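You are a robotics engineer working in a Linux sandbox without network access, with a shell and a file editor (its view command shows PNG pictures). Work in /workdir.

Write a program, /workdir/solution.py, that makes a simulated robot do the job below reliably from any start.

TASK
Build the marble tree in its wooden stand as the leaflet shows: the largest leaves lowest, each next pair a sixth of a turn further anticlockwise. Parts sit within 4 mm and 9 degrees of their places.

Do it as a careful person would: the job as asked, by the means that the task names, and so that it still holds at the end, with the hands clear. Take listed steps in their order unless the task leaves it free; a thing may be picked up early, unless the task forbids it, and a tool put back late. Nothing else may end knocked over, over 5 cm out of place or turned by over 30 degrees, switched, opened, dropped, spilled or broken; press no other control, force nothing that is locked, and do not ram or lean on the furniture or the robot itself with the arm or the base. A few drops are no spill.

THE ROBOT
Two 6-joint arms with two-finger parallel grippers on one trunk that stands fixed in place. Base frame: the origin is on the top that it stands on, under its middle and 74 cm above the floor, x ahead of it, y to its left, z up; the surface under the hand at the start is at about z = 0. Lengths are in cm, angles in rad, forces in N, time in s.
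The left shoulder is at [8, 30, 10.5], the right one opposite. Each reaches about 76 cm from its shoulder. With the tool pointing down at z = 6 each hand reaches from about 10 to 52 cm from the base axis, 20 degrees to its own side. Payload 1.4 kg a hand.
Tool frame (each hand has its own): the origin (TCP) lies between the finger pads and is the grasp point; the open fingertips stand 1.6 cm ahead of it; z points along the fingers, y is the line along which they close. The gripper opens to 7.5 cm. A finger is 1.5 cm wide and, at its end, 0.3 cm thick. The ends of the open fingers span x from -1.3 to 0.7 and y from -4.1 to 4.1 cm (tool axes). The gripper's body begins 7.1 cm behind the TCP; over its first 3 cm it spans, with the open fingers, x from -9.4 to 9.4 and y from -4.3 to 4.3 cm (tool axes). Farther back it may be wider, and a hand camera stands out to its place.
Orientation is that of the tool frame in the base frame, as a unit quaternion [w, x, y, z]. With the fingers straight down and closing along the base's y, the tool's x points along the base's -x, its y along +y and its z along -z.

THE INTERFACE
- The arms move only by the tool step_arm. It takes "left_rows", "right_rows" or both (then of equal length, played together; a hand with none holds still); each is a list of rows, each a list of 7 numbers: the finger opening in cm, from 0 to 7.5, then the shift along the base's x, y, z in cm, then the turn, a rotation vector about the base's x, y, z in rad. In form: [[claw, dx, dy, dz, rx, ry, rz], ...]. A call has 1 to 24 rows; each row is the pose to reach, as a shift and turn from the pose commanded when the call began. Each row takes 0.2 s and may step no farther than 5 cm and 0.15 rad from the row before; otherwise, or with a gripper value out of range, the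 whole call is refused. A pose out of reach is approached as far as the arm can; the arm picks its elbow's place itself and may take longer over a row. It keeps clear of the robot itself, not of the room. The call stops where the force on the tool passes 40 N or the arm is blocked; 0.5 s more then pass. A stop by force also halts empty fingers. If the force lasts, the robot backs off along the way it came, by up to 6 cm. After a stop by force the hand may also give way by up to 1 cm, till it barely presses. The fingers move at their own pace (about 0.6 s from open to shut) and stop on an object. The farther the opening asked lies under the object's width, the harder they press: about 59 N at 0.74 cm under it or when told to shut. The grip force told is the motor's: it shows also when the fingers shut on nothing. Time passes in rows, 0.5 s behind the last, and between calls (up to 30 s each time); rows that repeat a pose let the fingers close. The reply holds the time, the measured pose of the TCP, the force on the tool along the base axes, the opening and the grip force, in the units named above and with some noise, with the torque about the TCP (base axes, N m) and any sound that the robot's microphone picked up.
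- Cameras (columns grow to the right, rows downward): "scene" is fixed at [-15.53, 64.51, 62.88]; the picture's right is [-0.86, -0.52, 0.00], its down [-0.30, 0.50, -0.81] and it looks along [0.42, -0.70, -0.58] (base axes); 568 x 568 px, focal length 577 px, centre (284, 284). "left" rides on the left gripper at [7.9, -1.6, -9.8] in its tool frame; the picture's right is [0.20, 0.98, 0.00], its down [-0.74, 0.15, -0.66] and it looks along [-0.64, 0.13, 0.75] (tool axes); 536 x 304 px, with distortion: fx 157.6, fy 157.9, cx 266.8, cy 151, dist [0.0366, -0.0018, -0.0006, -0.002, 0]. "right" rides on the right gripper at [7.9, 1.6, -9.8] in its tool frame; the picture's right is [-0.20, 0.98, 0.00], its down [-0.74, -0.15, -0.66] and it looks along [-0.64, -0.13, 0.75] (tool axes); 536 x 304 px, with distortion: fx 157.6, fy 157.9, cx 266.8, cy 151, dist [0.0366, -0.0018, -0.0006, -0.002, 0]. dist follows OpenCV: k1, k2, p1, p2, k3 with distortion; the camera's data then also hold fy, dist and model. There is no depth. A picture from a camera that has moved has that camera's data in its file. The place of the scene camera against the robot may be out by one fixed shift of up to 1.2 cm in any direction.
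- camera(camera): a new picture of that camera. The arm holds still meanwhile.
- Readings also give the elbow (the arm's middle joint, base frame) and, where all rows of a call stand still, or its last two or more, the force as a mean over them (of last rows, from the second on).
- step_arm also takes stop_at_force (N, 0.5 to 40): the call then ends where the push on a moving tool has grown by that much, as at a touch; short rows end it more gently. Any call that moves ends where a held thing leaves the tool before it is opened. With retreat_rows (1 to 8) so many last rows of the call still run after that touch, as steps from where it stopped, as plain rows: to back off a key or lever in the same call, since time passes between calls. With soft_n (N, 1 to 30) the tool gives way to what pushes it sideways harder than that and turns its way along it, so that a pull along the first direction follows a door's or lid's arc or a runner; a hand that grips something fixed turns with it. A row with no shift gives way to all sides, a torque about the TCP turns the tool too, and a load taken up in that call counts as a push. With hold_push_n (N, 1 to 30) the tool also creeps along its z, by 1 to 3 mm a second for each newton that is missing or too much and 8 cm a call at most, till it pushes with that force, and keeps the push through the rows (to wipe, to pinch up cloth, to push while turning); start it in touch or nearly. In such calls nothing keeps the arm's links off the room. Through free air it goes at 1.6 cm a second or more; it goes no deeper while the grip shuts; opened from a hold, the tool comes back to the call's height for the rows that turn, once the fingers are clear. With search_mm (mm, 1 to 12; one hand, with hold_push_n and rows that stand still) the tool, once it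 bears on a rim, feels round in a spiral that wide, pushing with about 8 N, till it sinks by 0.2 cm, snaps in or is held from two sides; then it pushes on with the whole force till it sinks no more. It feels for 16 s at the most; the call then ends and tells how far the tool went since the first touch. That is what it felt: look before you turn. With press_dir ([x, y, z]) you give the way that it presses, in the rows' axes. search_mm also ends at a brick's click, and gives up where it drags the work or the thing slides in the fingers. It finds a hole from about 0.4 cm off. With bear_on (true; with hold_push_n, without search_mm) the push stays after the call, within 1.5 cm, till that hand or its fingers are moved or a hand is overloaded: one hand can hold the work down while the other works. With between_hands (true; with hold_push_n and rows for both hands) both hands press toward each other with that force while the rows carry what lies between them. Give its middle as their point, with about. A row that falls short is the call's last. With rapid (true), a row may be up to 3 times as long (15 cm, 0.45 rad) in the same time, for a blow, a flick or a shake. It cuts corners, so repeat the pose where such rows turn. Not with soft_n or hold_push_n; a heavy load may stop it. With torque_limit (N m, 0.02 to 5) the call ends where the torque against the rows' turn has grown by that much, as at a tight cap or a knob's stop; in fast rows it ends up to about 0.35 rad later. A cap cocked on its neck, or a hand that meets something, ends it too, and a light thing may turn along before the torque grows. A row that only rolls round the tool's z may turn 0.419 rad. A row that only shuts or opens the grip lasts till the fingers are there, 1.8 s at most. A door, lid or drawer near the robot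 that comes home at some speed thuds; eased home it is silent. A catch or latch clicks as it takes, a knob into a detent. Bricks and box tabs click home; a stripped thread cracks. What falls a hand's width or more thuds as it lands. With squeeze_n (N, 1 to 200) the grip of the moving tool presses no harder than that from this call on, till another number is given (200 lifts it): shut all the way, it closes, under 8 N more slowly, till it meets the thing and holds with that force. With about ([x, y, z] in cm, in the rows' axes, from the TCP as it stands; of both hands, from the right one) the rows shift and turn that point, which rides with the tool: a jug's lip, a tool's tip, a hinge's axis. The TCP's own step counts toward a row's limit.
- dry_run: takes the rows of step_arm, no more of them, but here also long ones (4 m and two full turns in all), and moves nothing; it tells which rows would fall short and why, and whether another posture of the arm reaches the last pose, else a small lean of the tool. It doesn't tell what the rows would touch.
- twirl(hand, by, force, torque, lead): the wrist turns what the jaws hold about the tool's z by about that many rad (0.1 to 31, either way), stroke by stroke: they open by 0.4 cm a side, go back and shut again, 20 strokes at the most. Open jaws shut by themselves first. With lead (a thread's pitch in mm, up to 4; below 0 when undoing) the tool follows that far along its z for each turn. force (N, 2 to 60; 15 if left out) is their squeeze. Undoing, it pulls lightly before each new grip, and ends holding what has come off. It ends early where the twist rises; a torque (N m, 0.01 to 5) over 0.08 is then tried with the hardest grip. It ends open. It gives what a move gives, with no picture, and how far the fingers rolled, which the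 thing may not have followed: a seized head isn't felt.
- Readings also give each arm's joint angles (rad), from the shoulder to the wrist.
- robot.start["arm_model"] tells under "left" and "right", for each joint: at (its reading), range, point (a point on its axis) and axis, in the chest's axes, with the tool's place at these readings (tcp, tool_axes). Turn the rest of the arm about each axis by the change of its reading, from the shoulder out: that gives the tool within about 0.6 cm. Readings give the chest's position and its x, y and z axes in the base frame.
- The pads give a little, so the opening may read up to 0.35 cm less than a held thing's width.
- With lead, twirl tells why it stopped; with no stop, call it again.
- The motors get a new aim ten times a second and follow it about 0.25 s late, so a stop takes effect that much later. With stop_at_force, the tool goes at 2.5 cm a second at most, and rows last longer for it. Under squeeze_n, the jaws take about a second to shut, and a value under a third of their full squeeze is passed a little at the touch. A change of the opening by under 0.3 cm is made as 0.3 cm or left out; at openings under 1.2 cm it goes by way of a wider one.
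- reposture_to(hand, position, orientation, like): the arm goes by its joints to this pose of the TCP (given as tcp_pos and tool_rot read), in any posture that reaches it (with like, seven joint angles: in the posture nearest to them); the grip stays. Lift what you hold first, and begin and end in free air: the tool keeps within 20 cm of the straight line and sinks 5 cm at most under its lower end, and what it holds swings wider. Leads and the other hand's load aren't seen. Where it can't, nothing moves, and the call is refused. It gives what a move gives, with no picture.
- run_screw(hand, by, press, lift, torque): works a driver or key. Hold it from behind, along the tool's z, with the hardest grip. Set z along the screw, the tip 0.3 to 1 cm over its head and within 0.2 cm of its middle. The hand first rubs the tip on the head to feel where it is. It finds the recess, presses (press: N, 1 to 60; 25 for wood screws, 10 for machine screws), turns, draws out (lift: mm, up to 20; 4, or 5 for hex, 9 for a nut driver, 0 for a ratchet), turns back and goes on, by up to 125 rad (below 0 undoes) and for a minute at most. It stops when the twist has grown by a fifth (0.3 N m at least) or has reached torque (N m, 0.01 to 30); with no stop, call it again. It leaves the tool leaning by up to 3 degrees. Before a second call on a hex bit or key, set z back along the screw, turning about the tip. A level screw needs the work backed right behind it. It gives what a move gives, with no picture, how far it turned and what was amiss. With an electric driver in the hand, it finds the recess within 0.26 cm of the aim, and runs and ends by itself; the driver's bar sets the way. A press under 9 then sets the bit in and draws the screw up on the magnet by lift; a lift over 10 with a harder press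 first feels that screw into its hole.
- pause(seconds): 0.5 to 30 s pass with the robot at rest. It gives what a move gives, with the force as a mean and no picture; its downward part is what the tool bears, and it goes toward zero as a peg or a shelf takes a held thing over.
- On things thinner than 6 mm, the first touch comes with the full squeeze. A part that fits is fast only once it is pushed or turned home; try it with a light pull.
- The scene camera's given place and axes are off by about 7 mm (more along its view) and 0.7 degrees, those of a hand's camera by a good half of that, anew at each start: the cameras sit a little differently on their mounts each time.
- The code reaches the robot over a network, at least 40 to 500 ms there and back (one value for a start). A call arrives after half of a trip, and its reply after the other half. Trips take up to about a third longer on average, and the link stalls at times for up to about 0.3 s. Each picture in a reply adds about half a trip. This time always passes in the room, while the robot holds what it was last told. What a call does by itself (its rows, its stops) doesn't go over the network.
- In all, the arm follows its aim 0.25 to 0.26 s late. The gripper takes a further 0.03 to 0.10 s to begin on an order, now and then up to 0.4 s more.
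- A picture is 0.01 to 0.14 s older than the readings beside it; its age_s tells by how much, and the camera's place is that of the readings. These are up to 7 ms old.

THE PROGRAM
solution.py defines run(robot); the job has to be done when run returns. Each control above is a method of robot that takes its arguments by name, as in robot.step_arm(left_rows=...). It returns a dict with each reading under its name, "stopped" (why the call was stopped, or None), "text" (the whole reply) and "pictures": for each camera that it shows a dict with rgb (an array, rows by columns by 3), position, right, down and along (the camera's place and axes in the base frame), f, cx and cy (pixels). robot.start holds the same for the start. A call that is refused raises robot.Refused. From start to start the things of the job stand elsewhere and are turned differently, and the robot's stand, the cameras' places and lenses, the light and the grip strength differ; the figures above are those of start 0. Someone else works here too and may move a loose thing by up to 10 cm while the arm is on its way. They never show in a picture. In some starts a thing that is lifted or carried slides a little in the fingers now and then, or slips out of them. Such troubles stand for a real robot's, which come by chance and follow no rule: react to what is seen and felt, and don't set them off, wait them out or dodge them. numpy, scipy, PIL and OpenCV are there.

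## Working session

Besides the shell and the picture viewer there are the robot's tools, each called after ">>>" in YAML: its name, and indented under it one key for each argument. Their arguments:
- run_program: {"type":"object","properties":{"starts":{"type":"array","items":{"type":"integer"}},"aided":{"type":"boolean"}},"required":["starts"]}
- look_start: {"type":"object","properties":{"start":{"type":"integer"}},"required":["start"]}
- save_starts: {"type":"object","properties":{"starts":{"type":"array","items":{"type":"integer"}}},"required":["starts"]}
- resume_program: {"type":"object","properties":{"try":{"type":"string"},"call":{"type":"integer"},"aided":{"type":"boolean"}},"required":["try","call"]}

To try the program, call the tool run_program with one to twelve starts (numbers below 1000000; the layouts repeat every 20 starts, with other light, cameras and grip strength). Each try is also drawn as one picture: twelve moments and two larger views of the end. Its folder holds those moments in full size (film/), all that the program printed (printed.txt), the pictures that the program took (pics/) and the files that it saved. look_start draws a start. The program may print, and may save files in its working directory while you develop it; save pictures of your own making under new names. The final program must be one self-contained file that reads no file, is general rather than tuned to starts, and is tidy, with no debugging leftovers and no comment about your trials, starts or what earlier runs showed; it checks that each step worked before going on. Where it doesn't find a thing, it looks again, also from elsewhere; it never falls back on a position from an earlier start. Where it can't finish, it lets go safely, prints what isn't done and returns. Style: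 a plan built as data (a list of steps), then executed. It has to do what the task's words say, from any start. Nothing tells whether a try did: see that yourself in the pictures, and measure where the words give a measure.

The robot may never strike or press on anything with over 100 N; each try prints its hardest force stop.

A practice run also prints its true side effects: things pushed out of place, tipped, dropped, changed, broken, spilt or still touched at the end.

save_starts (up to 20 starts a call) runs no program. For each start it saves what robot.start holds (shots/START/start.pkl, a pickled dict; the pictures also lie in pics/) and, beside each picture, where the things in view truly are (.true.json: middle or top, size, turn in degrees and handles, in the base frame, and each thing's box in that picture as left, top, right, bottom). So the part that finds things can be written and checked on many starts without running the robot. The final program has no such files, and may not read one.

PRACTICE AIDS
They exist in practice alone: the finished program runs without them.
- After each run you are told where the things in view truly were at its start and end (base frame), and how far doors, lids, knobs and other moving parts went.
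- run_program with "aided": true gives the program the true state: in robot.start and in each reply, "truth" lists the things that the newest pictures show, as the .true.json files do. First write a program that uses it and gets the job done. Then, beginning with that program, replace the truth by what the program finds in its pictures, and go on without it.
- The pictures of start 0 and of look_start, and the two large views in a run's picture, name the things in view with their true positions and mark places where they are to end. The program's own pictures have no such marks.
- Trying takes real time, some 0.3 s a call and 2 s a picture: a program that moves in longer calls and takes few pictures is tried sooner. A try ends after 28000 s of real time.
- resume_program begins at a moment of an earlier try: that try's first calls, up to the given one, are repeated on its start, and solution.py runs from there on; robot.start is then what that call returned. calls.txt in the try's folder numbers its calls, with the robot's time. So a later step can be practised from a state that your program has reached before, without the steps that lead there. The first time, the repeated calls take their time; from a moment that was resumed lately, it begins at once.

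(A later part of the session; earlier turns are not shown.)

```bash
cd /workdir; cat src/i_build.py
```

```text
# ---------------------------------------------------------------- building

# Where a hand looks over the table from: (side, bearing toward the middle, distance, height, tilt).
LOOKOUTS = [("left", 25, 21, 18, 10), ("right", 12, 21, 18, 10), ("right", 48, 25, 18, 12),
            ("left", 55, 25, 18, 12), ("left", 22, 31, 19, 16), ("right", 10, 31, 19, 16),
            ("left", -10, 21, 18, 10), ("right", -25, 21, 18, 10), ("left", 30, 15, 14, 2), ("right", 20, 15, 14, 2),
            ("left", -50, 17, 16, 4), ("right", -50, 17, 16, 4), ("left", 55, 35, 20, 22), ("right", 55, 35, 20, 22)]
REST, SHOWING = (-15, 20, 18, 12), (60, 30, 36, 85)
NARROW = 1.5  # The opening of a hand that only looks.
IN_HAND = np.array([0.2, 0.03, 0.2, 0.4 * DEG, 3 * DEG, 2 * DEG])
SEATED = spread(0.025, 0.015, 0.25, 1.0)
AWKWARD = 5.0  # A part whose move to the tree costs more than this is first put somewhere handier.
TRIES = 14

Step = namedtuple("Step", "name action kind turn", defaults=(None, 0.0))


def stands(part):
    return lean_of(part.pose()) < 45 * DEG


def before_grip(part, grip, distance):
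    """The tool's pose that far before a grip: along the part's axis for a true grip, else straight above it."""
    return shift(*distance * (part.pose()[:3, 2] if grip.true else UP)) @ part.pose() @ grip.tool


class Builder:
    def __init__(self, robot):
        self.bench = Bench(robot)
        self.resting = set()
        self.homes = []  # Level places that parts were taken from, with the parts' kinds.
        self.spoilt = []  # Viewpoints that did not serve in this step.

    # Getting about

    def lookout(self, arm, bearing, distance, height, tilt):
        base = arm.kinematics.base
        heading = -np.sign(base[1]) * bearing * DEG
        return aimed(base + rot(UP * heading) @ [distance, 0, height], heading, tilt * DEG)

    def travel(self, arm, goal, opening=None):
        self.resting.discard(arm)
        widest = max(arm.width, opening or 0)
        arm.swing(Room(self.bench, arm).route(goal, widest), opening)

    def rest(self, arm):
        if arm not in self.resting:
            self.travel(arm, self.lookout(arm, *REST))
            self.resting.add(arm)

    def look_from(self, arm, target, bearings, distances, elevations, other_way=()):
        """Take a hand to the best viewpoint that it can get to and that leaves the other hand its way."""
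        other, tried = self.bench.other(arm), list(self.spoilt)
        room = Room(self.bench, arm, sinks=other.command[2, 3] - other_way[-1][2, 3] if other_way else 0)
        for tool in viewpoints(room, target, bearings, distances, elevations, NARROW):
            if len(tried) > len(self.spoilt) + 7:
                break
            if all(apart(tool, earlier)[0] > 4 for earlier in tried):
                tried.append(tool)
                try:
                    self.travel(arm, tool, NARROW)
                except Trouble as trouble:
                    print(f"Trying another viewpoint: {trouble}.")
                    continue
                if not other_way or other.may_go(other_way):
                    return tool
        self.spoilt = []
        raise Trouble("there is no viewpoint")

    # Finding

    def arms_near(self, point):
        return sorted(self.bench.arms, key=lambda arm: np.linalg.norm(arm.kinematics.base - point))

    def peer(self, arm, target, aside, distances, elevations):
        """Look at a point from near by, from about so many degrees beside the arm's own foot."""
        self.rest(self.bench.other(arm))
        ahead = np.arctan2(*(target - arm.kinematics.base)[1::-1]) + aside * DEG
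        self.look_from(arm, target, [(ahead + k * DEG, abs(k) / 30) for k in range(-30, 31, 10)], distances, elevations)
        self.bench.observe(arm)

    def look_out(self, side, *place):
        arm = self.bench.arms[side == "right"]
        tool = self.lookout(arm, *place)
        self.rest(self.bench.other(arm))
        if arm.held or Room(self.bench, arm).gap_at(tool, WIDE_OPEN) < 2.5:
            raise Trouble("a lookout is blocked")
        self.travel(arm, tool, WIDE_OPEN)
        self.bench.observe(arm)

    def survey(self, kinds):
        """Look from one place after another until no part of these kinds is missing."""
        for lookout in LOOKOUTS:
            if any(part.kind in kinds for part in self.bench.missing()):
                with suppress(Trouble):
                    self.look_out(*lookout)

    def look_for(self, part):
        """Look round the place where a part got lost, then all over, till two views in a row agree on how it lies."""
        bench, lookouts = self.bench, list(LOOKOUTS)
        for number, aside in enumerate([0, 40, -40] * 7):
            seen, target = part.found, apply(part.pose(), part.shape.middle)
            with suppress(Trouble):
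                if seen or number < 5 or not lookouts:
                    target[2] = target[2] if seen else 2
                    self.peer(self.arms_near(target)[number // 3 % 2], target, aside, (17, 21, 25), (55, 65, 45))
                else:
                    self.look_out(*lookouts.pop(0))
                place = bench.recognise(bench.views[0], part)
                if place is not None:
                    if seen and part.found and alike(part.kind, place, part.pose(), 0.8, 15 * DEG):
                        return
                    bench.try_place(bench.views[0], part, place, FALLEN)

    def find_parts(self, step):
        for arm in self.bench.arms:
            arm.rise(3)
        self.survey(KIT)
        if not self.bench.stand.found:
            raise Trouble("the stand was not found")

    def study_stand(self, step):
        """Make sure where the tree stands. On the bare stand, measure the peg's turn and choose how the leaves point."""
        bench, stand, scores = self.bench, self.bench.stand, NO_SCORES
        self.survey([STAND])
        stand.found, bare = True, len(bench.tree) == 1
        for aside, distances in ((0, (14, 16, 20, 25)), (-20, (9.5, 11, 13)), (20, (9.5, 11, 13))):
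            peg = apply(stand.pose(), STAND_TOP * UP)
            self.peer(self.arms_near(peg)[0], peg, aside, distances, (45, 55))
            if not bench.sighting(bench.tree, bench.views).good():
                stand.found = False
                raise Trouble("the stand is not where it was seen")
            if not bare:
                return
            scores = bench.find_turn(stand, scores)
        yaw = yaw_of(stand.pose())
        wanted = 90 * DEG if abs(wrap(yaw - 90 * DEG, 60 * DEG)) < 18 * DEG else 0
        stand.turn(wanted - yaw + wrap(yaw - wanted, 60 * DEG))

    # The tree

    def host(self):
        """The part whose peg takes the next one."""
        return [part for part in self.bench.tree if part.colour not in LEAVES][-1]

    def seat_levels(self):
        """How high over the host's foot the next part sits, and how much of the peg stands over that."""
        top = self.bench.tree[-1]
        if top is self.bench.stand:
            return STAND_SEAT, STAND_TOP - STAND_SEAT
        height = TRUNK_BODY + HUB_HEIGHT * (top.colour in LEAVES)
        return height, TRUNK_TOP - height

    def seat(self, turn):
        """The next part's pose for a turn against the stand; the peg's play takes up a little of what it is off."""
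        host = self.host().pose()
        wanted = yaw_of(self.bench.stand.pose()) + turn - yaw_of(host)
        off = wrap(wanted, 60 * DEG)
        return host @ upright(self.seat_levels()[0] * UP, wanted - off + np.clip(off, -1.5 * DEG, 1.5 * DEG))

    def sits(self, part, turn):
        """Whether a part is down on the peg, and leaves with the right turn."""
        off = inv(self.seat(turn)) @ part.pose()
        twist = wrap(yaw_of(part.pose()) - yaw_of(self.bench.stand.pose()) - turn, part.kind.symmetry)
        return (part.found and np.abs(off[:3, 3]).max() < 0.25 and lean_of(off) < 6 * DEG
                and (part.colour not in LEAVES or abs(twist) < 7.5 * DEG))

    def join(self, part, turn):
        """Count a part that sits on the peg as one of the tree."""
        yaw = yaw_of(inv(self.seat(turn)) @ part.pose())
        off = wrap(yaw, part.kind.symmetry)
        part.put(self.seat(turn) @ about(2, yaw - off + np.clip(off, -5 * DEG, 5 * DEG)), SEATED, self.host())
        self.bench.tree.append(part)

    # Choosing a move

    def tree_goals(self, step):
        options = [(0.0, self.seat(turn)) for turn in step.turn + like_turns(step.kind)]
        return Goals(step.kind, options, self.seat_levels()[1] + OVER_PEG, on_tree=True)

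    def righting_goals(self, kind):
        """Poses from which a part drops back onto its foot."""
        options = [(cost + 2 * share ** 4, place @ about(2, turn)) for share in (0.4, 0.7, 0.85, 1)
                   for cost, place in free_places(self.bench, kind, share * kind.tipping) for turn in rough_turns(kind)]
        return Goals(kind, options, drop=5.0 if kind.colour in LEAVES else 0.6)

    def stops(self, part, lean):
        """Places to set a part down at: where others have been taken from, and on the bare table."""
        others = [other for other in self.bench.parts if other.in_the_way and other is not part]
        points = cKDTree(np.vstack([apply(other.pose(), other.shape.points) for other in others])[:, :2])
        for home, kind in self.homes if lean == 0 else []:
            if kind.shape.reach > part.shape.reach - 1 and (kind.colour in LEAVES or part.colour not in LEAVES):
                if points.query(apply(home, part.shape.points)[:, :2])[0].min() > 0.8:
                    yield 0.0, home
        yield from free_places(self.bench, part.kind, lean)

    def next_move(self, step, part):
        """Onto the tree for a part that stands, else back onto its foot; first to a handier place where that helps."""
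        bench, kind, lies = self.bench, part.kind, not stands(part)
        goals = self.righting_goals(kind) if lies else self.tree_goals(step)
        move = goals.best(picks_for(bench, bench.arms, part, part.pose(), lies))
        if move and (lies or move.cost < AWKWARD):
            return move
        picks, limit = picks_for(bench, bench.arms, part, part.pose(), True), move.cost - 1 if move else np.inf
        for cost, stop in self.stops(part, kind.leans[1] if lies else 0) if picks else []:
            relay = Goals(kind, [(cost, stop @ about(2, turn)) for turn in rough_turns(kind)], drop=0.5 * lies).best(picks)
            if relay and relay.cost < limit:
                onward = goals.best(picks_for(bench, bench.arms, part, stop, lies))
                if onward and onward.cost < min(limit, np.inf if lies else AWKWARD + 1):
                    return relay
        if not move:
            raise Trouble(f"no hand can take the {kind.name}")
        return move

    def choose(self, step):
        """The part for a step: one that has strayed, else one near a shoulder, which is hard to lift high later."""
        bench, goals = self.bench, self.tree_goals(step)
        parts = [part for part in bench.loose() if part.kind is step.kind]
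        for part in parts:
            if not part.found and (part.strayed or part.in_the_way):
                self.look_for(part)
        if not any(part.found for part in parts):
            self.survey([step.kind])
        if not any(part.found for part in parts):
            raise Trouble(f"the {step.kind.name} was not found")

        def rank(part):
            move = goals.best(picks_for(bench, bench.arms, part, part.pose(), False))
            return not part.strayed, move.cost + 0.15 * np.linalg.norm(
                move.arm.kinematics.base - part.pose()[:3, 3]) if move else np.inf

        return min((part for part in parts if part.found), key=rank)

    # Taking a part and setting it down

    def check_loose(self, arm, part, scores=NO_SCORES):
        """Look at a part that is about to be taken."""
        if not self.bench.observe(arm)[part].good() and not part.found:
            raise Trouble(f"the {part.kind.name} is not where it was seen")
        return self.bench.find_turn(part, scores) if part.kind is TRUNK and stands(part) else scores

    def take(self, part, move):
        """Pick a part up; the move is planned again, for the same arm, when the part has been seen from near by."""
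        arm, kind = move.arm, part.kind
        self.rest(self.bench.other(arm))
        self.travel(arm, shift(z=OVER_PICK) @ part.pose() @ move.grip.tool, move.grip.opening)
        scores = self.check_loose(arm, part)
        move = move.goals.best(picks_for(self.bench, [arm], part, part.pose(), not move.goals.on_tree))
        if not move:
            raise Trouble(f"the {kind.name} is out of that hand's reach")
        over = shift(z=OVER_PICK) @ part.pose() @ move.grip.tool
        if np.max(np.divide(apart(arm.hand.pose(), over), (1.5, 0.2))) > 1 or arm.opening != move.grip.opening:
            self.travel(arm, over, move.grip.opening)
        arm.settle(arm.hand, before_grip(part, move.grip, 1.3), 0.3, 1)
        before = part.pose()
        self.check_loose(arm, part, scores)
        if not alike(kind, before, part.pose(), 1, 20 * DEG):
            raise Trouble(f"the {kind.name} has been moved")
        turned = yaw_of(inv(before) @ part.pose())
        part.turn(wrap(turned, kind.symmetry) - turned)
        home = upright(part.pose()[:3, 3], yaw_of(part.pose()))
        self.grasp(arm, part, move.grip)
        if not part.strayed and move.grip.true:
            self.homes.append((home, kind))
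        arm.rise(OVER_PICK - 1)
        return move

    def grasp(self, arm, part, grip):
        kind, tool = part.kind, part.pose() @ grip.tool
        arm.settle(arm.hand, before_grip(part, grip, 1.3), 0.13, 4)
        arm.glide(arm.hand, [before_grip(part, grip, z) for z in (0.9, 0.5, 0.25, 0)])
        high = arm.miss(arm.hand, tool)[2]
        if 0.12 < high < 0.6:
            arm.glide(arm.hand, [shift(z=-high) @ tool])
        arm.set_fingers(0)
        width = arm.width
        if not -0.35 < width - grip.width < (-0.02 if grip.true else 0.3):
            arm.set_fingers(grip.opening)
            arm.rise(OVER_PICK)
            part.loosen(spread(0.5, 0.03, 1, 10))
            part.found = not part.strayed
            raise Trouble(f"the fingers shut to {width:.2f} cm on the {kind.name}")
        # The fingers centre the part, stand it square between them, and line up a peg's flats.
        pivot = pose(rot(UP * np.arctan2(-grip.tool[0, 1], grip.tool[1, 1])), apply(grip.tool, UP))
        meant = arm.hand.pose() @ inv(grip.tool) @ pivot
        off = inv(meant) @ part.pose() @ pivot
        turn = rotvec(off[:3, :3]) * [0, 1, kind is not TRUNK]
        part.put(meant @ pose(rot(turn), off[:3, 3] * [1, 0, 1]) @ inv(pivot),
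                 IN_HAND * [1, 1, 1, 1, 1, 0.5 if kind is TRUNK else 1], arm.hand, pivot)
        arm.held, arm.grip = part, grip

    def set_down(self, arm, goal):
        """Put the part in the hand down at that pose, and let go of it."""
        part = arm.held
        self.travel(arm, shift(z=OVER_PICK - 1) @ goal @ inv(part.local()))
        arm.settle(part, shift(z=1.0) @ goal, 0.2, 2)
        arm.glide(part, [shift(z=z) @ goal for z in (0.6, 0.3, 0.1, -0.05)])
        arm.held = None
        part.lose()
        if lean_of(goal) < DEG:
            part.put(upright([*part.pose()[:2, 3], goal[2, 3]], yaw_of(part.pose())), spread(0.4, 0.06, 0.7, 5))
            part.found = part.in_the_way = True
        arm.set_fingers(arm.grip.opening + 0.3)
        arm.rise(OVER_PICK)

    def put_back(self):
        """Set what a hand holds down on a free place."""
        arm = self.bench.holder()
        if arm:
            kind = arm.held.kind
            options = [(cost + lean, stop @ about(2, turn)) for lean in kind.leans[:2]
                       for cost, stop in self.stops(arm.held, lean) for turn in rough_turns(kind)]
            move = Goals(kind, options, drop=0.5).best(pick_in_hand(self.bench, arm))
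            if not move:
                raise Trouble(f"there is no place for the {kind.name}")
            self.rest(self.bench.other(arm))
            self.set_down(arm, move.goal)

    def fetch(self, step):
        """Take the part for a step in a true grip; there is nothing to take if it has dropped into its place."""
        for _ in range(5):
            part = self.choose(step)
            if self.sits(part, step.turn):
                return self.join(part, step.turn)
            move = self.take(part, self.next_move(step, part))
            if move.goals.on_tree:
                return
            self.set_down(move.arm, move.goal)
        raise Trouble(f"the {step.kind.name} does not come to stand within reach")

    # Putting it on

    def study_socket(self, arm):
        """Show the underside of the part in the hand to the other hand's camera, to see how its socket is turned."""
        bench, part, other, scores = self.bench, arm.held, self.bench.other(arm), NO_SCORES
        self.rest(other)
        self.travel(arm, self.lookout(arm, *SHOWING))
        for _ in range(2):
            place = part.pose()
            ahead, upward = np.arctan2(place[1, 2], place[0, 2]), np.arcsin(place[2, 2]) / DEG
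            bearings = [(ahead + k * DEG, abs(k) / 40) for k in range(-50, 51, 10)]
            self.spoilt.append(self.look_from(other, place[:3, 3], bearings, (12, 14, 16, 19), -upward + np.array([10, 25, -5])))
            bench.observe(*bench.arms)
            scores = bench.find_turn(part, scores)

    def watch(self, arm):
        """Bring the other hand's camera to where it sees the peg from the side of this hand."""
        heading = np.arctan2(-arm.hand.pose()[0, 1], arm.hand.pose()[1, 1])
        bearings = [(heading + angle, 4 * (1 - abs(np.sin(angle)))) for angle in ALL_ROUND if abs(np.sin(angle)) > 0.6]
        peg = apply(self.seat(0), self.seat_levels()[1] * UP)
        drop = arm.held.pose()[2, 3] - self.seat(0)[2, 3] + 1
        way = [shift(*offset) @ arm.command for z in np.linspace(1, -drop, 4)
               for offset in np.c_[ring(1.8, 5), np.full(5, z)]]
        elevations = (20, 30) if self.host() is self.bench.stand else (10, 20, 30)
        way = [tool for tool in way if arm.kinematics.margin(arm.kinematics.angles(tool)) > 0.03]
        return self.look_from(self.bench.other(arm), peg, bearings, (15, 17, 19, 22, 25), elevations, way)

    def look_at_held(self, arm):
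        bench, part = self.bench, arm.held
        bench.observe(*bench.arms)
        for view in bench.views:
            if not bench.sighting([part], [view]).good():
                raise Trouble(f"the {part.kind.name} does not show in the fingers")
        if not bench.sighting(bench.tree[-2:], [bench.views[bench.arms.index(bench.other(arm))]]).good():
            raise Trouble("the tree does not show where it was")

    def line_up(self, arm, turn):
        """Hold the part just over the peg, truly in line with it."""
        part, peg = arm.held, self.seat_levels()[1]
        arm.settle(part, shift(z=peg + 1.0) @ self.seat(turn), 0.3, 1)
        part.loosen(IN_HAND * [1, 0.3, 1, 0.5, 1, 0.1 if part.kind is TRUNK else 1])
        self.look_at_held(arm)
        for _ in range(4):
            arm.settle(part, shift(z=peg + 0.35) @ self.seat(turn), 0.06, 5)
            self.look_at_held(arm)
            if within(arm.miss(part, shift(z=peg + 0.35) @ self.seat(turn)), 0.08):
                return

    def lower(self, arm, turn):
        """Slide the part down the peg, with a little twisting where it catches; tells whether it went home."""
        part, seat, peg = arm.held, self.seat(turn), self.seat_levels()[1]

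        def go(heights, twists=(0,)):
            arm.glide(part, [shift(z=z) @ seat @ about(2, twist * DEG) for z, twist in product(heights, twists)])
            return arm.miss(part, seat)[2]

        height = go(peg - np.array([0, 0.3, 0.6, 0.9, 1.1]))
        for twist in (3, 6):
            if height > peg - 0.6:
                height = go([peg - 1.15], [twist, twist, -twist, -twist, 0])
        if height > peg - 0.6:
            return False
        height = go(np.arange(-0.1, max(height - 0.3, 0), 0.4)[::-1])
        if height > 0.1:
            height = go([-0.5], [0, 3, -3, 0])
        return height < 0.2

    def put_on(self, arm, turn):
        bench, part, peg = self.bench, arm.held, self.seat_levels()[1]
        self.rest(bench.other(arm))
        self.travel(arm, shift(z=peg + OVER_PEG) @ self.seat(turn) @ inv(part.local()))
        self.spoilt.append(self.watch(arm))
        for _ in range(3):
            self.line_up(arm, turn)
            home = self.lower(arm, turn)
            bench.stand.loosen(spread(0.1, 0, 0, 0.7))
            self.host().loosen(spread(0.02, 0, 0.2, 0.7))
            if home:
                break
            arm.rise(peg + OVER_PEG - arm.miss(part, self.seat(turn))[2])
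        else:
            raise Trouble(f"the {part.kind.name} does not go onto the peg")
        place = part.pose()
        arm.held = None
        part.put(place, spread(0.15, 0.15, 1.5, 1.0), self.host())
        arm.set_fingers(part.kind.opening + 0.3)
        arm.rise(peg + OVER_PEG)
        if not (bench.observe(*bench.arms)[part].good() and self.sits(part, turn)):
            part.put(part.pose(), spread(0.2, 0.2, 2, 3))
            part.strayed = True
            self.look_for(part)
        if not self.sits(part, turn):
            raise Trouble(f"the {part.kind.name} does not sit right")
        self.join(part, turn)

    # The steps

    def add(self, step):
        bench = self.bench
        if not bench.stand.found:
            self.start_afresh(step)
        if not (bench.holder() and bench.holder().grip.true):
            self.put_back()
            self.fetch(step)
        arm = bench.holder()
        if arm:
            if step.kind is BUD:
                self.study_socket(arm)
            move = self.tree_goals(step).best(pick_in_hand(bench, arm))
            if not move:
                self.put_back()
                raise Trouble("this grip does not reach the tree")
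            self.put_on(arm, step.turn + like_turns(step.kind)[move.number])

    def clear_hands(self, step):
        self.put_back()
        for arm in self.bench.arms:
            self.rest(arm)

    def start_afresh(self, step):
        self.put_back()
        self.study_stand(step)

    def perform(self, step):
        """Try a step till it has worked; every fourth try to add a part begins afresh."""
        self.spoilt = []
        for attempt in range(1, TRIES + 1):
            try:
                if step.kind and attempt % 4 == 0:
                    self.start_afresh(step)
                step.action(self, step)
                return True
            except Trouble as trouble:
                print(f"Trouble: {trouble}.")
        return False


PLAN = [Step("find the parts", Builder.find_parts), Step("measure the stand", Builder.study_stand)]
for storey, leaf_colour in enumerate(LEAVES):
    PLAN += [Step(f"put on trunk piece {storey + 1}", Builder.add, TRUNK),
             Step(f"put on the {leaf_colour} leaves", Builder.add, LEAF[leaf_colour], storey * 60 * DEG)]
PLAN += [Step("put on the bud", Builder.add, BUD), Step("clear the hands", Builder.clear_hands)]


def run(robot):
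    builder = Builder(robot)
    for number, step in enumerate(PLAN):
        if not builder.perform(step):
            builder.perform(PLAN[-1])
            print("Not done:", ", ".join(step.name for step in PLAN[number:]))
            return
    print("Done: the marble tree is built.")
```

```bash
cd /workdir; cat src/a_geom.py src/a2_const.py src/g_bench.py
```

```text
from collections import defaultdict, namedtuple
from contextlib import suppress
from itertools import product

import cv2
import numpy as np
from scipy.spatial import ConvexHull, cKDTree
from scipy.spatial.distance import cdist
from scipy.spatial.transform import Rotation

DEG = np.pi / 180
UP = np.array([0.0, 0.0, 1.0])


# ---------------------------------------------------------------- geometry

def rot(vector):
    return cv2.Rodrigues(np.array(vector, float))[0]


def rotvec(matrix):
    return Rotation.from_matrix(matrix).as_rotvec()


def pose(matrix, position):
    out = np.eye(4)
    out[:3, :3], out[:3, 3] = matrix, position
    return out


def shift(x=0.0, y=0.0, z=0.0):
    return pose(np.eye(3), [x, y, z])


def upright(position, yaw):
    return pose(rot(UP * yaw), position)


def twisted(twist):
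    return pose(rot(twist[3:]), twist[:3])


def inv(frame):
    return pose(frame[:3, :3].T, -frame[:3, :3].T @ frame[:3, 3])


def apply(frame, points):
    return points @ frame[:3, :3].T + frame[:3, 3]


def unit(vectors):
    return vectors / np.maximum(np.linalg.norm(vectors, axis=-1, keepdims=True), 1e-12)


def wrap(angle, period=2 * np.pi):
    return (angle + period / 2) % period - period / 2


def yaw_of(frame):
    return np.arctan2(frame[1, 0] - frame[0, 1], frame[0, 0] + frame[1, 1])


def lean_of(frame):
    return np.arccos(np.clip(frame[2, 2], -1, 1))


def apart(a, b):
    """Distance and angle between two poses."""
    cosine = ((a[:3, :3] * b[:3, :3]).sum() - 1) / 2
    return np.linalg.norm(a[:3, 3] - b[:3, 3]), np.arccos(np.clip(cosine, -1, 1))


def between(a, b, share):
    turn = rot(share * rotvec(b[:3, :3] @ a[:3, :3].T))
    return pose(turn @ a[:3, :3], a[:3, 3] + share * (b[:3, 3] - a[:3, 3]))


def ring(radius, sides=32, phase=0.0):
    angles = phase + np.arange(sides) * 2 * np.pi / sides
    return radius * np.c_[np.cos(angles), np.sin(angles)]


def hexagon(across_flats):
    return ring(across_flats / np.sqrt(3), 6, np.pi / 6)


# ---------------------------------------------------------------- the kit (cm)

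LEAVES = ["purple", "blue", "green", "yellow", "orange", "red"]  # largest first
HUB, HUB_HEIGHT, HOLE = 1.4, 1.2, 1.25
PEG, CHAMFER, CHAMFER_IN = 1.2, 0.2, 0.11
TRUNK_BODY, TRUNK_TOP = 1.4, 3.7
STAND_RADIUS, STAND_INNER, STAND_RIM, STAND_FLOOR = 9.57, 9.1, 2.45, 1.2
STAND_SEAT, STAND_TOP = 1.6, 2.7
WING_PLATE, WING_WALL = 0.28, 1.0
LARGEST_WING = [(0.9, 1.3), (1.95, 1.6), (3.9, 2.18), (4.7, 2.35), (5.5, 2.33), (6.25, 2.0), (7.0, 1.25), (7.72, 0)]
SMALLEST_WING = [(0.9, 1.15), (1.95, 1.3), (2.6, 1.39), (3.05, 1.42), (3.45, 1.35), (3.9, 1.1), (4.3, 0.6), (4.72, 0)]
BUD_PROFILE = [(1.4, 0), (1.42, 1.4), (1.67, 2.0), (1.55, 2.55), (1.1, 3.15), (0.6, 3.7), (0.15, 4.1)]
TRAY_FLOOR, TRAY_RIM = 0.4, 1.0
FINGER_BACK, FINGER_END = 0.7, 1.6
FINGER_SECTIONS = [(-5.3, -9.6, 2.5, 2.0), (-3.2, -5.4, 1.5, 0.8), (-1.35, -3.5, 0.68, 0.1), (1.6, -0.55, 0.16, 0.1)]

# Colour: (hue, its tolerance, least and greatest saturation).
COLOURS = {
    "purple": (268, 22, 0.22, 1.1), "blue": (218, 20, 0.3, 1.1), "green": (135, 28, 0.28, 1.1),
    "yellow": (50, 9, 0.5, 1.1), "orange": (22, 10, 0.55, 1.1), "red": (0, 12, 0.4, 1.1),
    "wood": (40, 14, 0.1, 0.44), "table": (34, 12, 0.3, 0.72),
}
# Weak colours take on what is near them, so each is told by three limits. A limit weighs a pixel's redness,
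# blueness and brightness (logarithms), then how these stand out from its surroundings, and adds a constant.
WEAK_COLOURS = {
    "brown": [(-25, -8, -4.8, -13, -11, 4, 10.5), (23, 11, -8.3, 29, 5, -13.5, 0.2), (5.7, -6.5, 2, 31, 1, 0, -1.3)],
    "pink": [(14, 20, 0, 23, 19, 0, -4), (11, -24, 1, 32, -23, 6, 2.4), (-15, 20, 0, -10, 9, 2, 10)],
}


# ---------------------------------------------------------------- finding the parts and keeping track of them

# A kind of part. It looks the same after a turn by its symmetry. The fingers take it at that width, with that
# opening, with their tips at that level over its foot, and from these headings. After a fall it may lie at these
# leans, can be taken at these holds (x, z, width), and drops back onto its foot from a lean up to its tipping one.
Kind = namedtuple("Kind", "name shape colour symmetry width opening level headings leans holds tipping",
                  defaults=[None] * 7)
ALL_ROUND = np.arange(0, 360, 15) * DEG
STAND = Kind("stand", stand_shape(), "wood", 60 * DEG)
TRUNK = Kind("trunk piece", trunk_shape(), "brown", 60 * DEG, PEG, 3.0, 1.95, np.arange(30, 360, 60) * DEG,
             np.array([0, 108]) * DEG, [(0, 0.7, 2 * HUB), (0, 2.2, PEG)], 36 * DEG)
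BUD = Kind("bud", bud_shape(), "pink", 60 * DEG, 3.3, 5.0, 1.1, ALL_ROUND,
           np.array([0, 82, 125]) * DEG, [(0, 2.0, 3.3)], 26 * DEG)


def leaf_kind(colour):
    shape = leaf_shape(colour)
    x, y = np.abs(shape.footprint[shape.footprint[:, 1].argmax()])
    return Kind(f"{colour} leaf pair", shape, colour, 180 * DEG, 2 * HUB, 3.8, 0.42, ALL_ROUND,
                np.array([0, 180, 25, 155]) * DEG, [(x, 0.25, 2 * y)], 60 * DEG)


LEAF = {colour: leaf_kind(colour) for colour in LEAVES}
KIT = [STAND, *LEAF.values(), BUD] + [TRUNK] * len(LEAVES)

CELL = 0.25
GRID = np.stack(np.meshgrid(np.arange(6, 48, CELL), np.arange(-60, 60, CELL), indexing="ij"), -1)
HEX_TURNS = np.arange(-30, 30, 2) * DEG
NO_SCORES = np.zeros(len(HEX_TURNS))
NUDGES = np.array(list(product(range(-8, 9, 2), repeat=2)))
FALLEN = spread(0.7, 0.7, 10, 10)


def resting(shape, spot, heading, lean):
    """The pose of a part that leans toward that heading, with its middle over a spot and its lowest point level with it."""
    turned = about(2, heading) @ about(1, lean)
    return shift(*(spot - np.r_[apply(turned, shape.middle)[:2], apply(turned, shape.points)[:, 2].min()])) @ turned


def chart(view, mask, height):
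    """A mask of a view laid onto a level, as if seen from above."""
    points = np.dstack([GRID, np.full(GRID.shape[:2], height)])
    pixels, sight = view.project(points), view.camera.pose()[:3, 3] - points
    usable = view.inside(pixels) & (np.linalg.norm(sight, axis=2) < min(48, sight[0, 0, 2] / 0.35))
    return sample(mask, pixels) * usable


def cells_of(points):
    return np.clip(((points[:, :2] - GRID[0, 0]) / CELL).round().astype(np.int32), 0, np.array(GRID.shape[:2]) - 1)


def stamp(shape, yaw, swell=0.0):
    """A part's footprint in the chart's cells."""
    middle = int((shape.reach + 3) / CELL)
    canvas = np.ones((2 * middle + 1,) * 2, np.uint8)
    corners = shape.footprint @ rot(UP * yaw)[:2, :2].T / CELL + middle
    cv2.fillPoly(canvas, [corners[:, ::-1].round().astype(np.int32)], 0)
    return (cv2.distanceTransform(canvas, cv2.DIST_L2, 3) * CELL <= swell).astype(np.float32)


def cover(cells, stamped):
    return cv2.filter2D(cells, -1, stamped / stamped.sum(), borderType=cv2.BORDER_CONSTANT)


def likely_places(cells, kind, count):
    """Where a chart has a patch of that part's size: points with their yaws."""
    if cells.sum() * CELL ** 2 < 2:
        return
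    yaws = np.arange(0, 180, 10) * DEG if kind.colour in LEAVES else [0.0]
    scores = np.array([cover(cells, stamp(kind.shape, yaw))
                       - cover(cells, stamp(kind.shape, yaw, 2.0) - stamp(kind.shape, yaw, 0.8)) for yaw in yaws])
    for _ in range(count):
        turn, i, j = np.unravel_index(scores.argmax(), scores.shape)
        if scores[turn, i, j] < 0.25:
            return
        yield GRID[i, j], yaws[turn]
        scores[:, np.linalg.norm(GRID - GRID[i, j], axis=2) < 2.5] = 0


def alike(kind, a, b, distance, angle):
    """Whether a part lies much the same in two poses."""
    middles = apply(a, kind.shape.middle) - apply(b, kind.shape.middle)
    along = abs(a[:3, 0] @ b[:3, 0]) if kind.colour in LEAVES else 1
    return np.linalg.norm(middles) < distance and min(a[:3, 2] @ b[:3, 2], along) > np.cos(angle)


class Bench:
    """The arms, the parts, and the tree as far as it is built."""

    def __init__(self, robot):
        self.estimate = Estimate()
        self.arms = [Arm(robot, side, self.estimate) for side in ("left", "right")]
        self.parts = [Part(self.estimate, kind.shape, kind.colour, kind) for kind in KIT]
        self.stand = self.parts[0]
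        self.tree, self.views = [self.stand], []
        self.sides = np.array([-34.5, 34.5])  # How far to the right and to the left parts have been seen.
        self.bare = np.zeros(GRID.shape[:2])  # How many more views show the bare table at a cell than something else.

    def other(self, arm):
        return self.arms[1 - self.arms.index(arm)]

    def holder(self):
        return next((arm for arm in self.arms if arm.held), None)

    def scenery(self):
        return [part for part in self.parts if part.found] + [finger for arm in self.arms for finger in arm.fingers]

    def loose(self):
        return [part for part in self.parts if part not in self.tree + [arm.held for arm in self.arms]]

    def missing(self):
        return [part for part in [self.stand] + self.loose() if not part.found]

    def from_stand(self, points):
        return np.linalg.norm(points[..., :2] - self.stand.pose()[:2, 3], axis=-1)

    def observe(self, *arms):
        """Look with these hands' cameras and bring all places up to date; tells how well each part showed."""
        self.views = views = [arm.look() for arm in arms]
        saved, parts = self.estimate.save(), self.scenery()
        chief = [part for arm in self.arms for part in (arm.held, *arm.fingers)] + self.tree[-2:]
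        aside = [part for part in self.tree + self.loose() if part not in chief and any(arm.held for arm in arms)]
        sightings = self.estimate.fit(views, parts, aside=aside)
        astray = [part for part in parts if sightings[part].bad()]
        if astray:
            self.estimate.restore(saved)
            sightings.update(self.estimate.fit(views, [part for part in parts if part not in astray], parts, aside=aside))
        for part in astray:
            if part in self.loose() and self.sighting([part], [view for view in views if view.commands(part)]).bad():
                part.found = False
        for view in views:
            sightings.update(self.search(view))
            if len(views) == 1:
                self.bare += chart(view, 2 * view.mask("table") + view.mask("dark") - 1, 0)
        return defaultdict(lambda: Sighting(0, 0), sightings)

    def sighting(self, parts, views):
        """How well some views show these parts, all taken together."""
        outlines = [Outline(view, part, self.scenery()) for view in views for part in parts]
        return Sighting(*sum((outline.agreement() for outline in outlines), np.zeros(2)))

    def search(self, view):
        """Look in a view for the missing parts, standing on the table or in a tray."""
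        sightings = {}
        for kind in {part.kind.name: part.kind for part in self.missing()}.values():
            cells = chart(view, view.mask(kind.colour), 2.0 if kind is STAND else 1.1)
            for spot, yaw in likely_places(cells, kind, 10 if kind is TRUNK else 2):
                wanted = [part for part in self.missing() if part.kind is kind]
                taken = any(np.linalg.norm(spot - part.pose()[:2, 3]) < (STAND_RADIUS if part is self.stand else 2.4)
                            for part in [self.stand] + self.loose() if part.found)
                if not wanted or taken:
                    continue
                part = min(wanted, key=lambda part: np.linalg.norm(spot - part.pose()[:2, 3]))
                if kind is STAND:
                    place, doubt = upright([*spot, 0], yaw_of(part.pose())), spread(0.8, 0.03, 0.2, 1)
                else:
                    around = (kind.shape.footprint + 1.4 * unit(kind.shape.footprint)) @ np.eye(2, 3)
                    on_table = sample(view.mask("table"), view.project(apply(upright([*spot, 0], yaw), around))).mean() > 0.5
                    place, doubt = upright([*spot, 0 if on_table else TRAY_FLOOR], yaw), spread(0.7, 0.06, 0.7, 8)
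                sightings[part] = self.try_place(view, part, place, doubt)
                if part.found:
                    across = np.r_[self.sides, apply(part.pose(), part.shape.points)[:, 1]]
                    self.sides = np.array([across.min(), across.max()])
        return sightings

    def bookmark(self, part):
        """A function that takes back whatever is learnt from now on about a part, and through it."""
        saved, state = self.estimate.save(), dict(vars(part))
        return lambda: (self.estimate.restore(saved), vars(part).update(state))

    def try_place(self, view, part, place, doubt):
        """Take a part to be near that pose if the view bears it out."""
        undo = self.bookmark(part)
        part.put(place, doubt, pivot=shift(*part.shape.middle))
        sighting = self.estimate.fit([view], [part], self.scenery())[part]
        if sighting.good(0.55 if part is self.stand else 0.68):
            part.found = part.in_the_way = True
        else:
            undo()
        return sighting

    def guesses(self, view, part):
        """Poses in which a fallen part might lie: on the table, in the dish or on the tree."""
        kind, eye = part.kind, view.camera.pose()[:3, 3]
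        levels = [(0.2, STAND_INNER - 1, np.inf), (STAND_FLOOR, 0, STAND_RADIUS + 2)]
        levels += [(z, 0, STAND_INNER - 1) for z in np.arange(2.5, self.tree[-1].pose()[2, 3] + 3, 1.3)]
        if part.found:
            yield part.pose()
        for level, nearest, farthest in levels:
            cells, away = chart(view, view.mask(kind.colour), level + 0.9), self.from_stand(GRID)
            cells *= (away > nearest - kind.shape.reach) & (away < farthest + kind.shape.reach)
            for other in self.parts:
                if other.found and other.kind is kind and other is not part:
                    index, back = np.nonzero(cells > 0.05), inv(other.pose())
                    points = apply(back, np.c_[GRID[index], np.full(len(index[0]), level + 0.9)])
                    cells[index] *= ~other.shape.hides(apply(back, eye), points, 3, 0.2)
            for spot, yaw in likely_places(cells, kind, 5 if level < 2 else 2):
                if nearest <= self.from_stand(spot) <= farthest:
                    headings = yaw + np.array([0, np.pi]) if kind.colour in LEAVES else ALL_ROUND[::2]
                    for lean, heading in product(kind.leans, headings):
                        yield resting(kind.shape, np.r_[spot, level], heading, lean)

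    def recognise(self, view, part):
        """The pose in which a fallen part fits a view best, or None."""
        undo, rated, tried, results = self.bookmark(part), [], [], [(0.0, None)]
        for guess in list(self.guesses(view, part)):
            part.put(guess, np.ones(6))
            outline = Outline(view, part, self.scenery())
            rated += [(outline.scores(index, NUDGES).max() * length ** 0.2, guess) for index, length in outline.patches()]
        for _, guess in sorted(rated, key=lambda pair: -pair[0]):
            undo()
            if len(tried) < 10 and not any(alike(part.kind, guess, earlier, 1.0, 20 * DEG) for earlier in tried):
                tried.append(guess)
                if self.try_place(view, part, guess, FALLEN).good(0.68):
                    results.append((Outline(view, part, self.scenery()).sharpness(), part.pose()))
        undo()
        return max(results, key=lambda pair: pair[0])[1]

    def hex_scores(self, part):
        """How well the latest views would show a part after each of the HEX_TURNS."""
        scores = []
        for turn in HEX_TURNS:
            part.turn(turn)
            scores.append(sum(Outline(view, part, self.scenery()).sharpness() for view in self.views))
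            part.turn(-turn)
        return np.array(scores)

    def find_turn(self, part, earlier=NO_SCORES):
        """Give a part the turn that its peg or socket shows, now and by earlier scores; returns the new scores."""
        for _ in range(2):
            scores = earlier + self.hex_scores(part)
            best = sum(weight * np.roll(scores, k) for k, weight in enumerate((1, 2, 3, 2, 1), -2)).argmax()
            part.turn(HEX_TURNS[best])
            earlier, scores = np.roll([earlier, scores], len(HEX_TURNS) // 2 - best, axis=1)
            part.loosen(spread(0.05, 0, 0, 1.5))
            self.estimate.fit(self.views, [part], self.scenery(), search=False)
        return scores

    def clearances(self):
        """How far each cell lies from anything but the bare table."""
        free = cv2.medianBlur((self.bare > 0).astype(np.uint8), 5)
        free[[0, -1]] = 0
        for part in [self.stand] + self.loose():
            if part.in_the_way:
                cv2.fillConvexPoly(free, cv2.convexHull(np.fliplr(cells_of(apply(part.pose(), part.shape.points))).copy()), 0)
        return cv2.distanceTransform(free, cv2.DIST_L2, 3) * CELL
```

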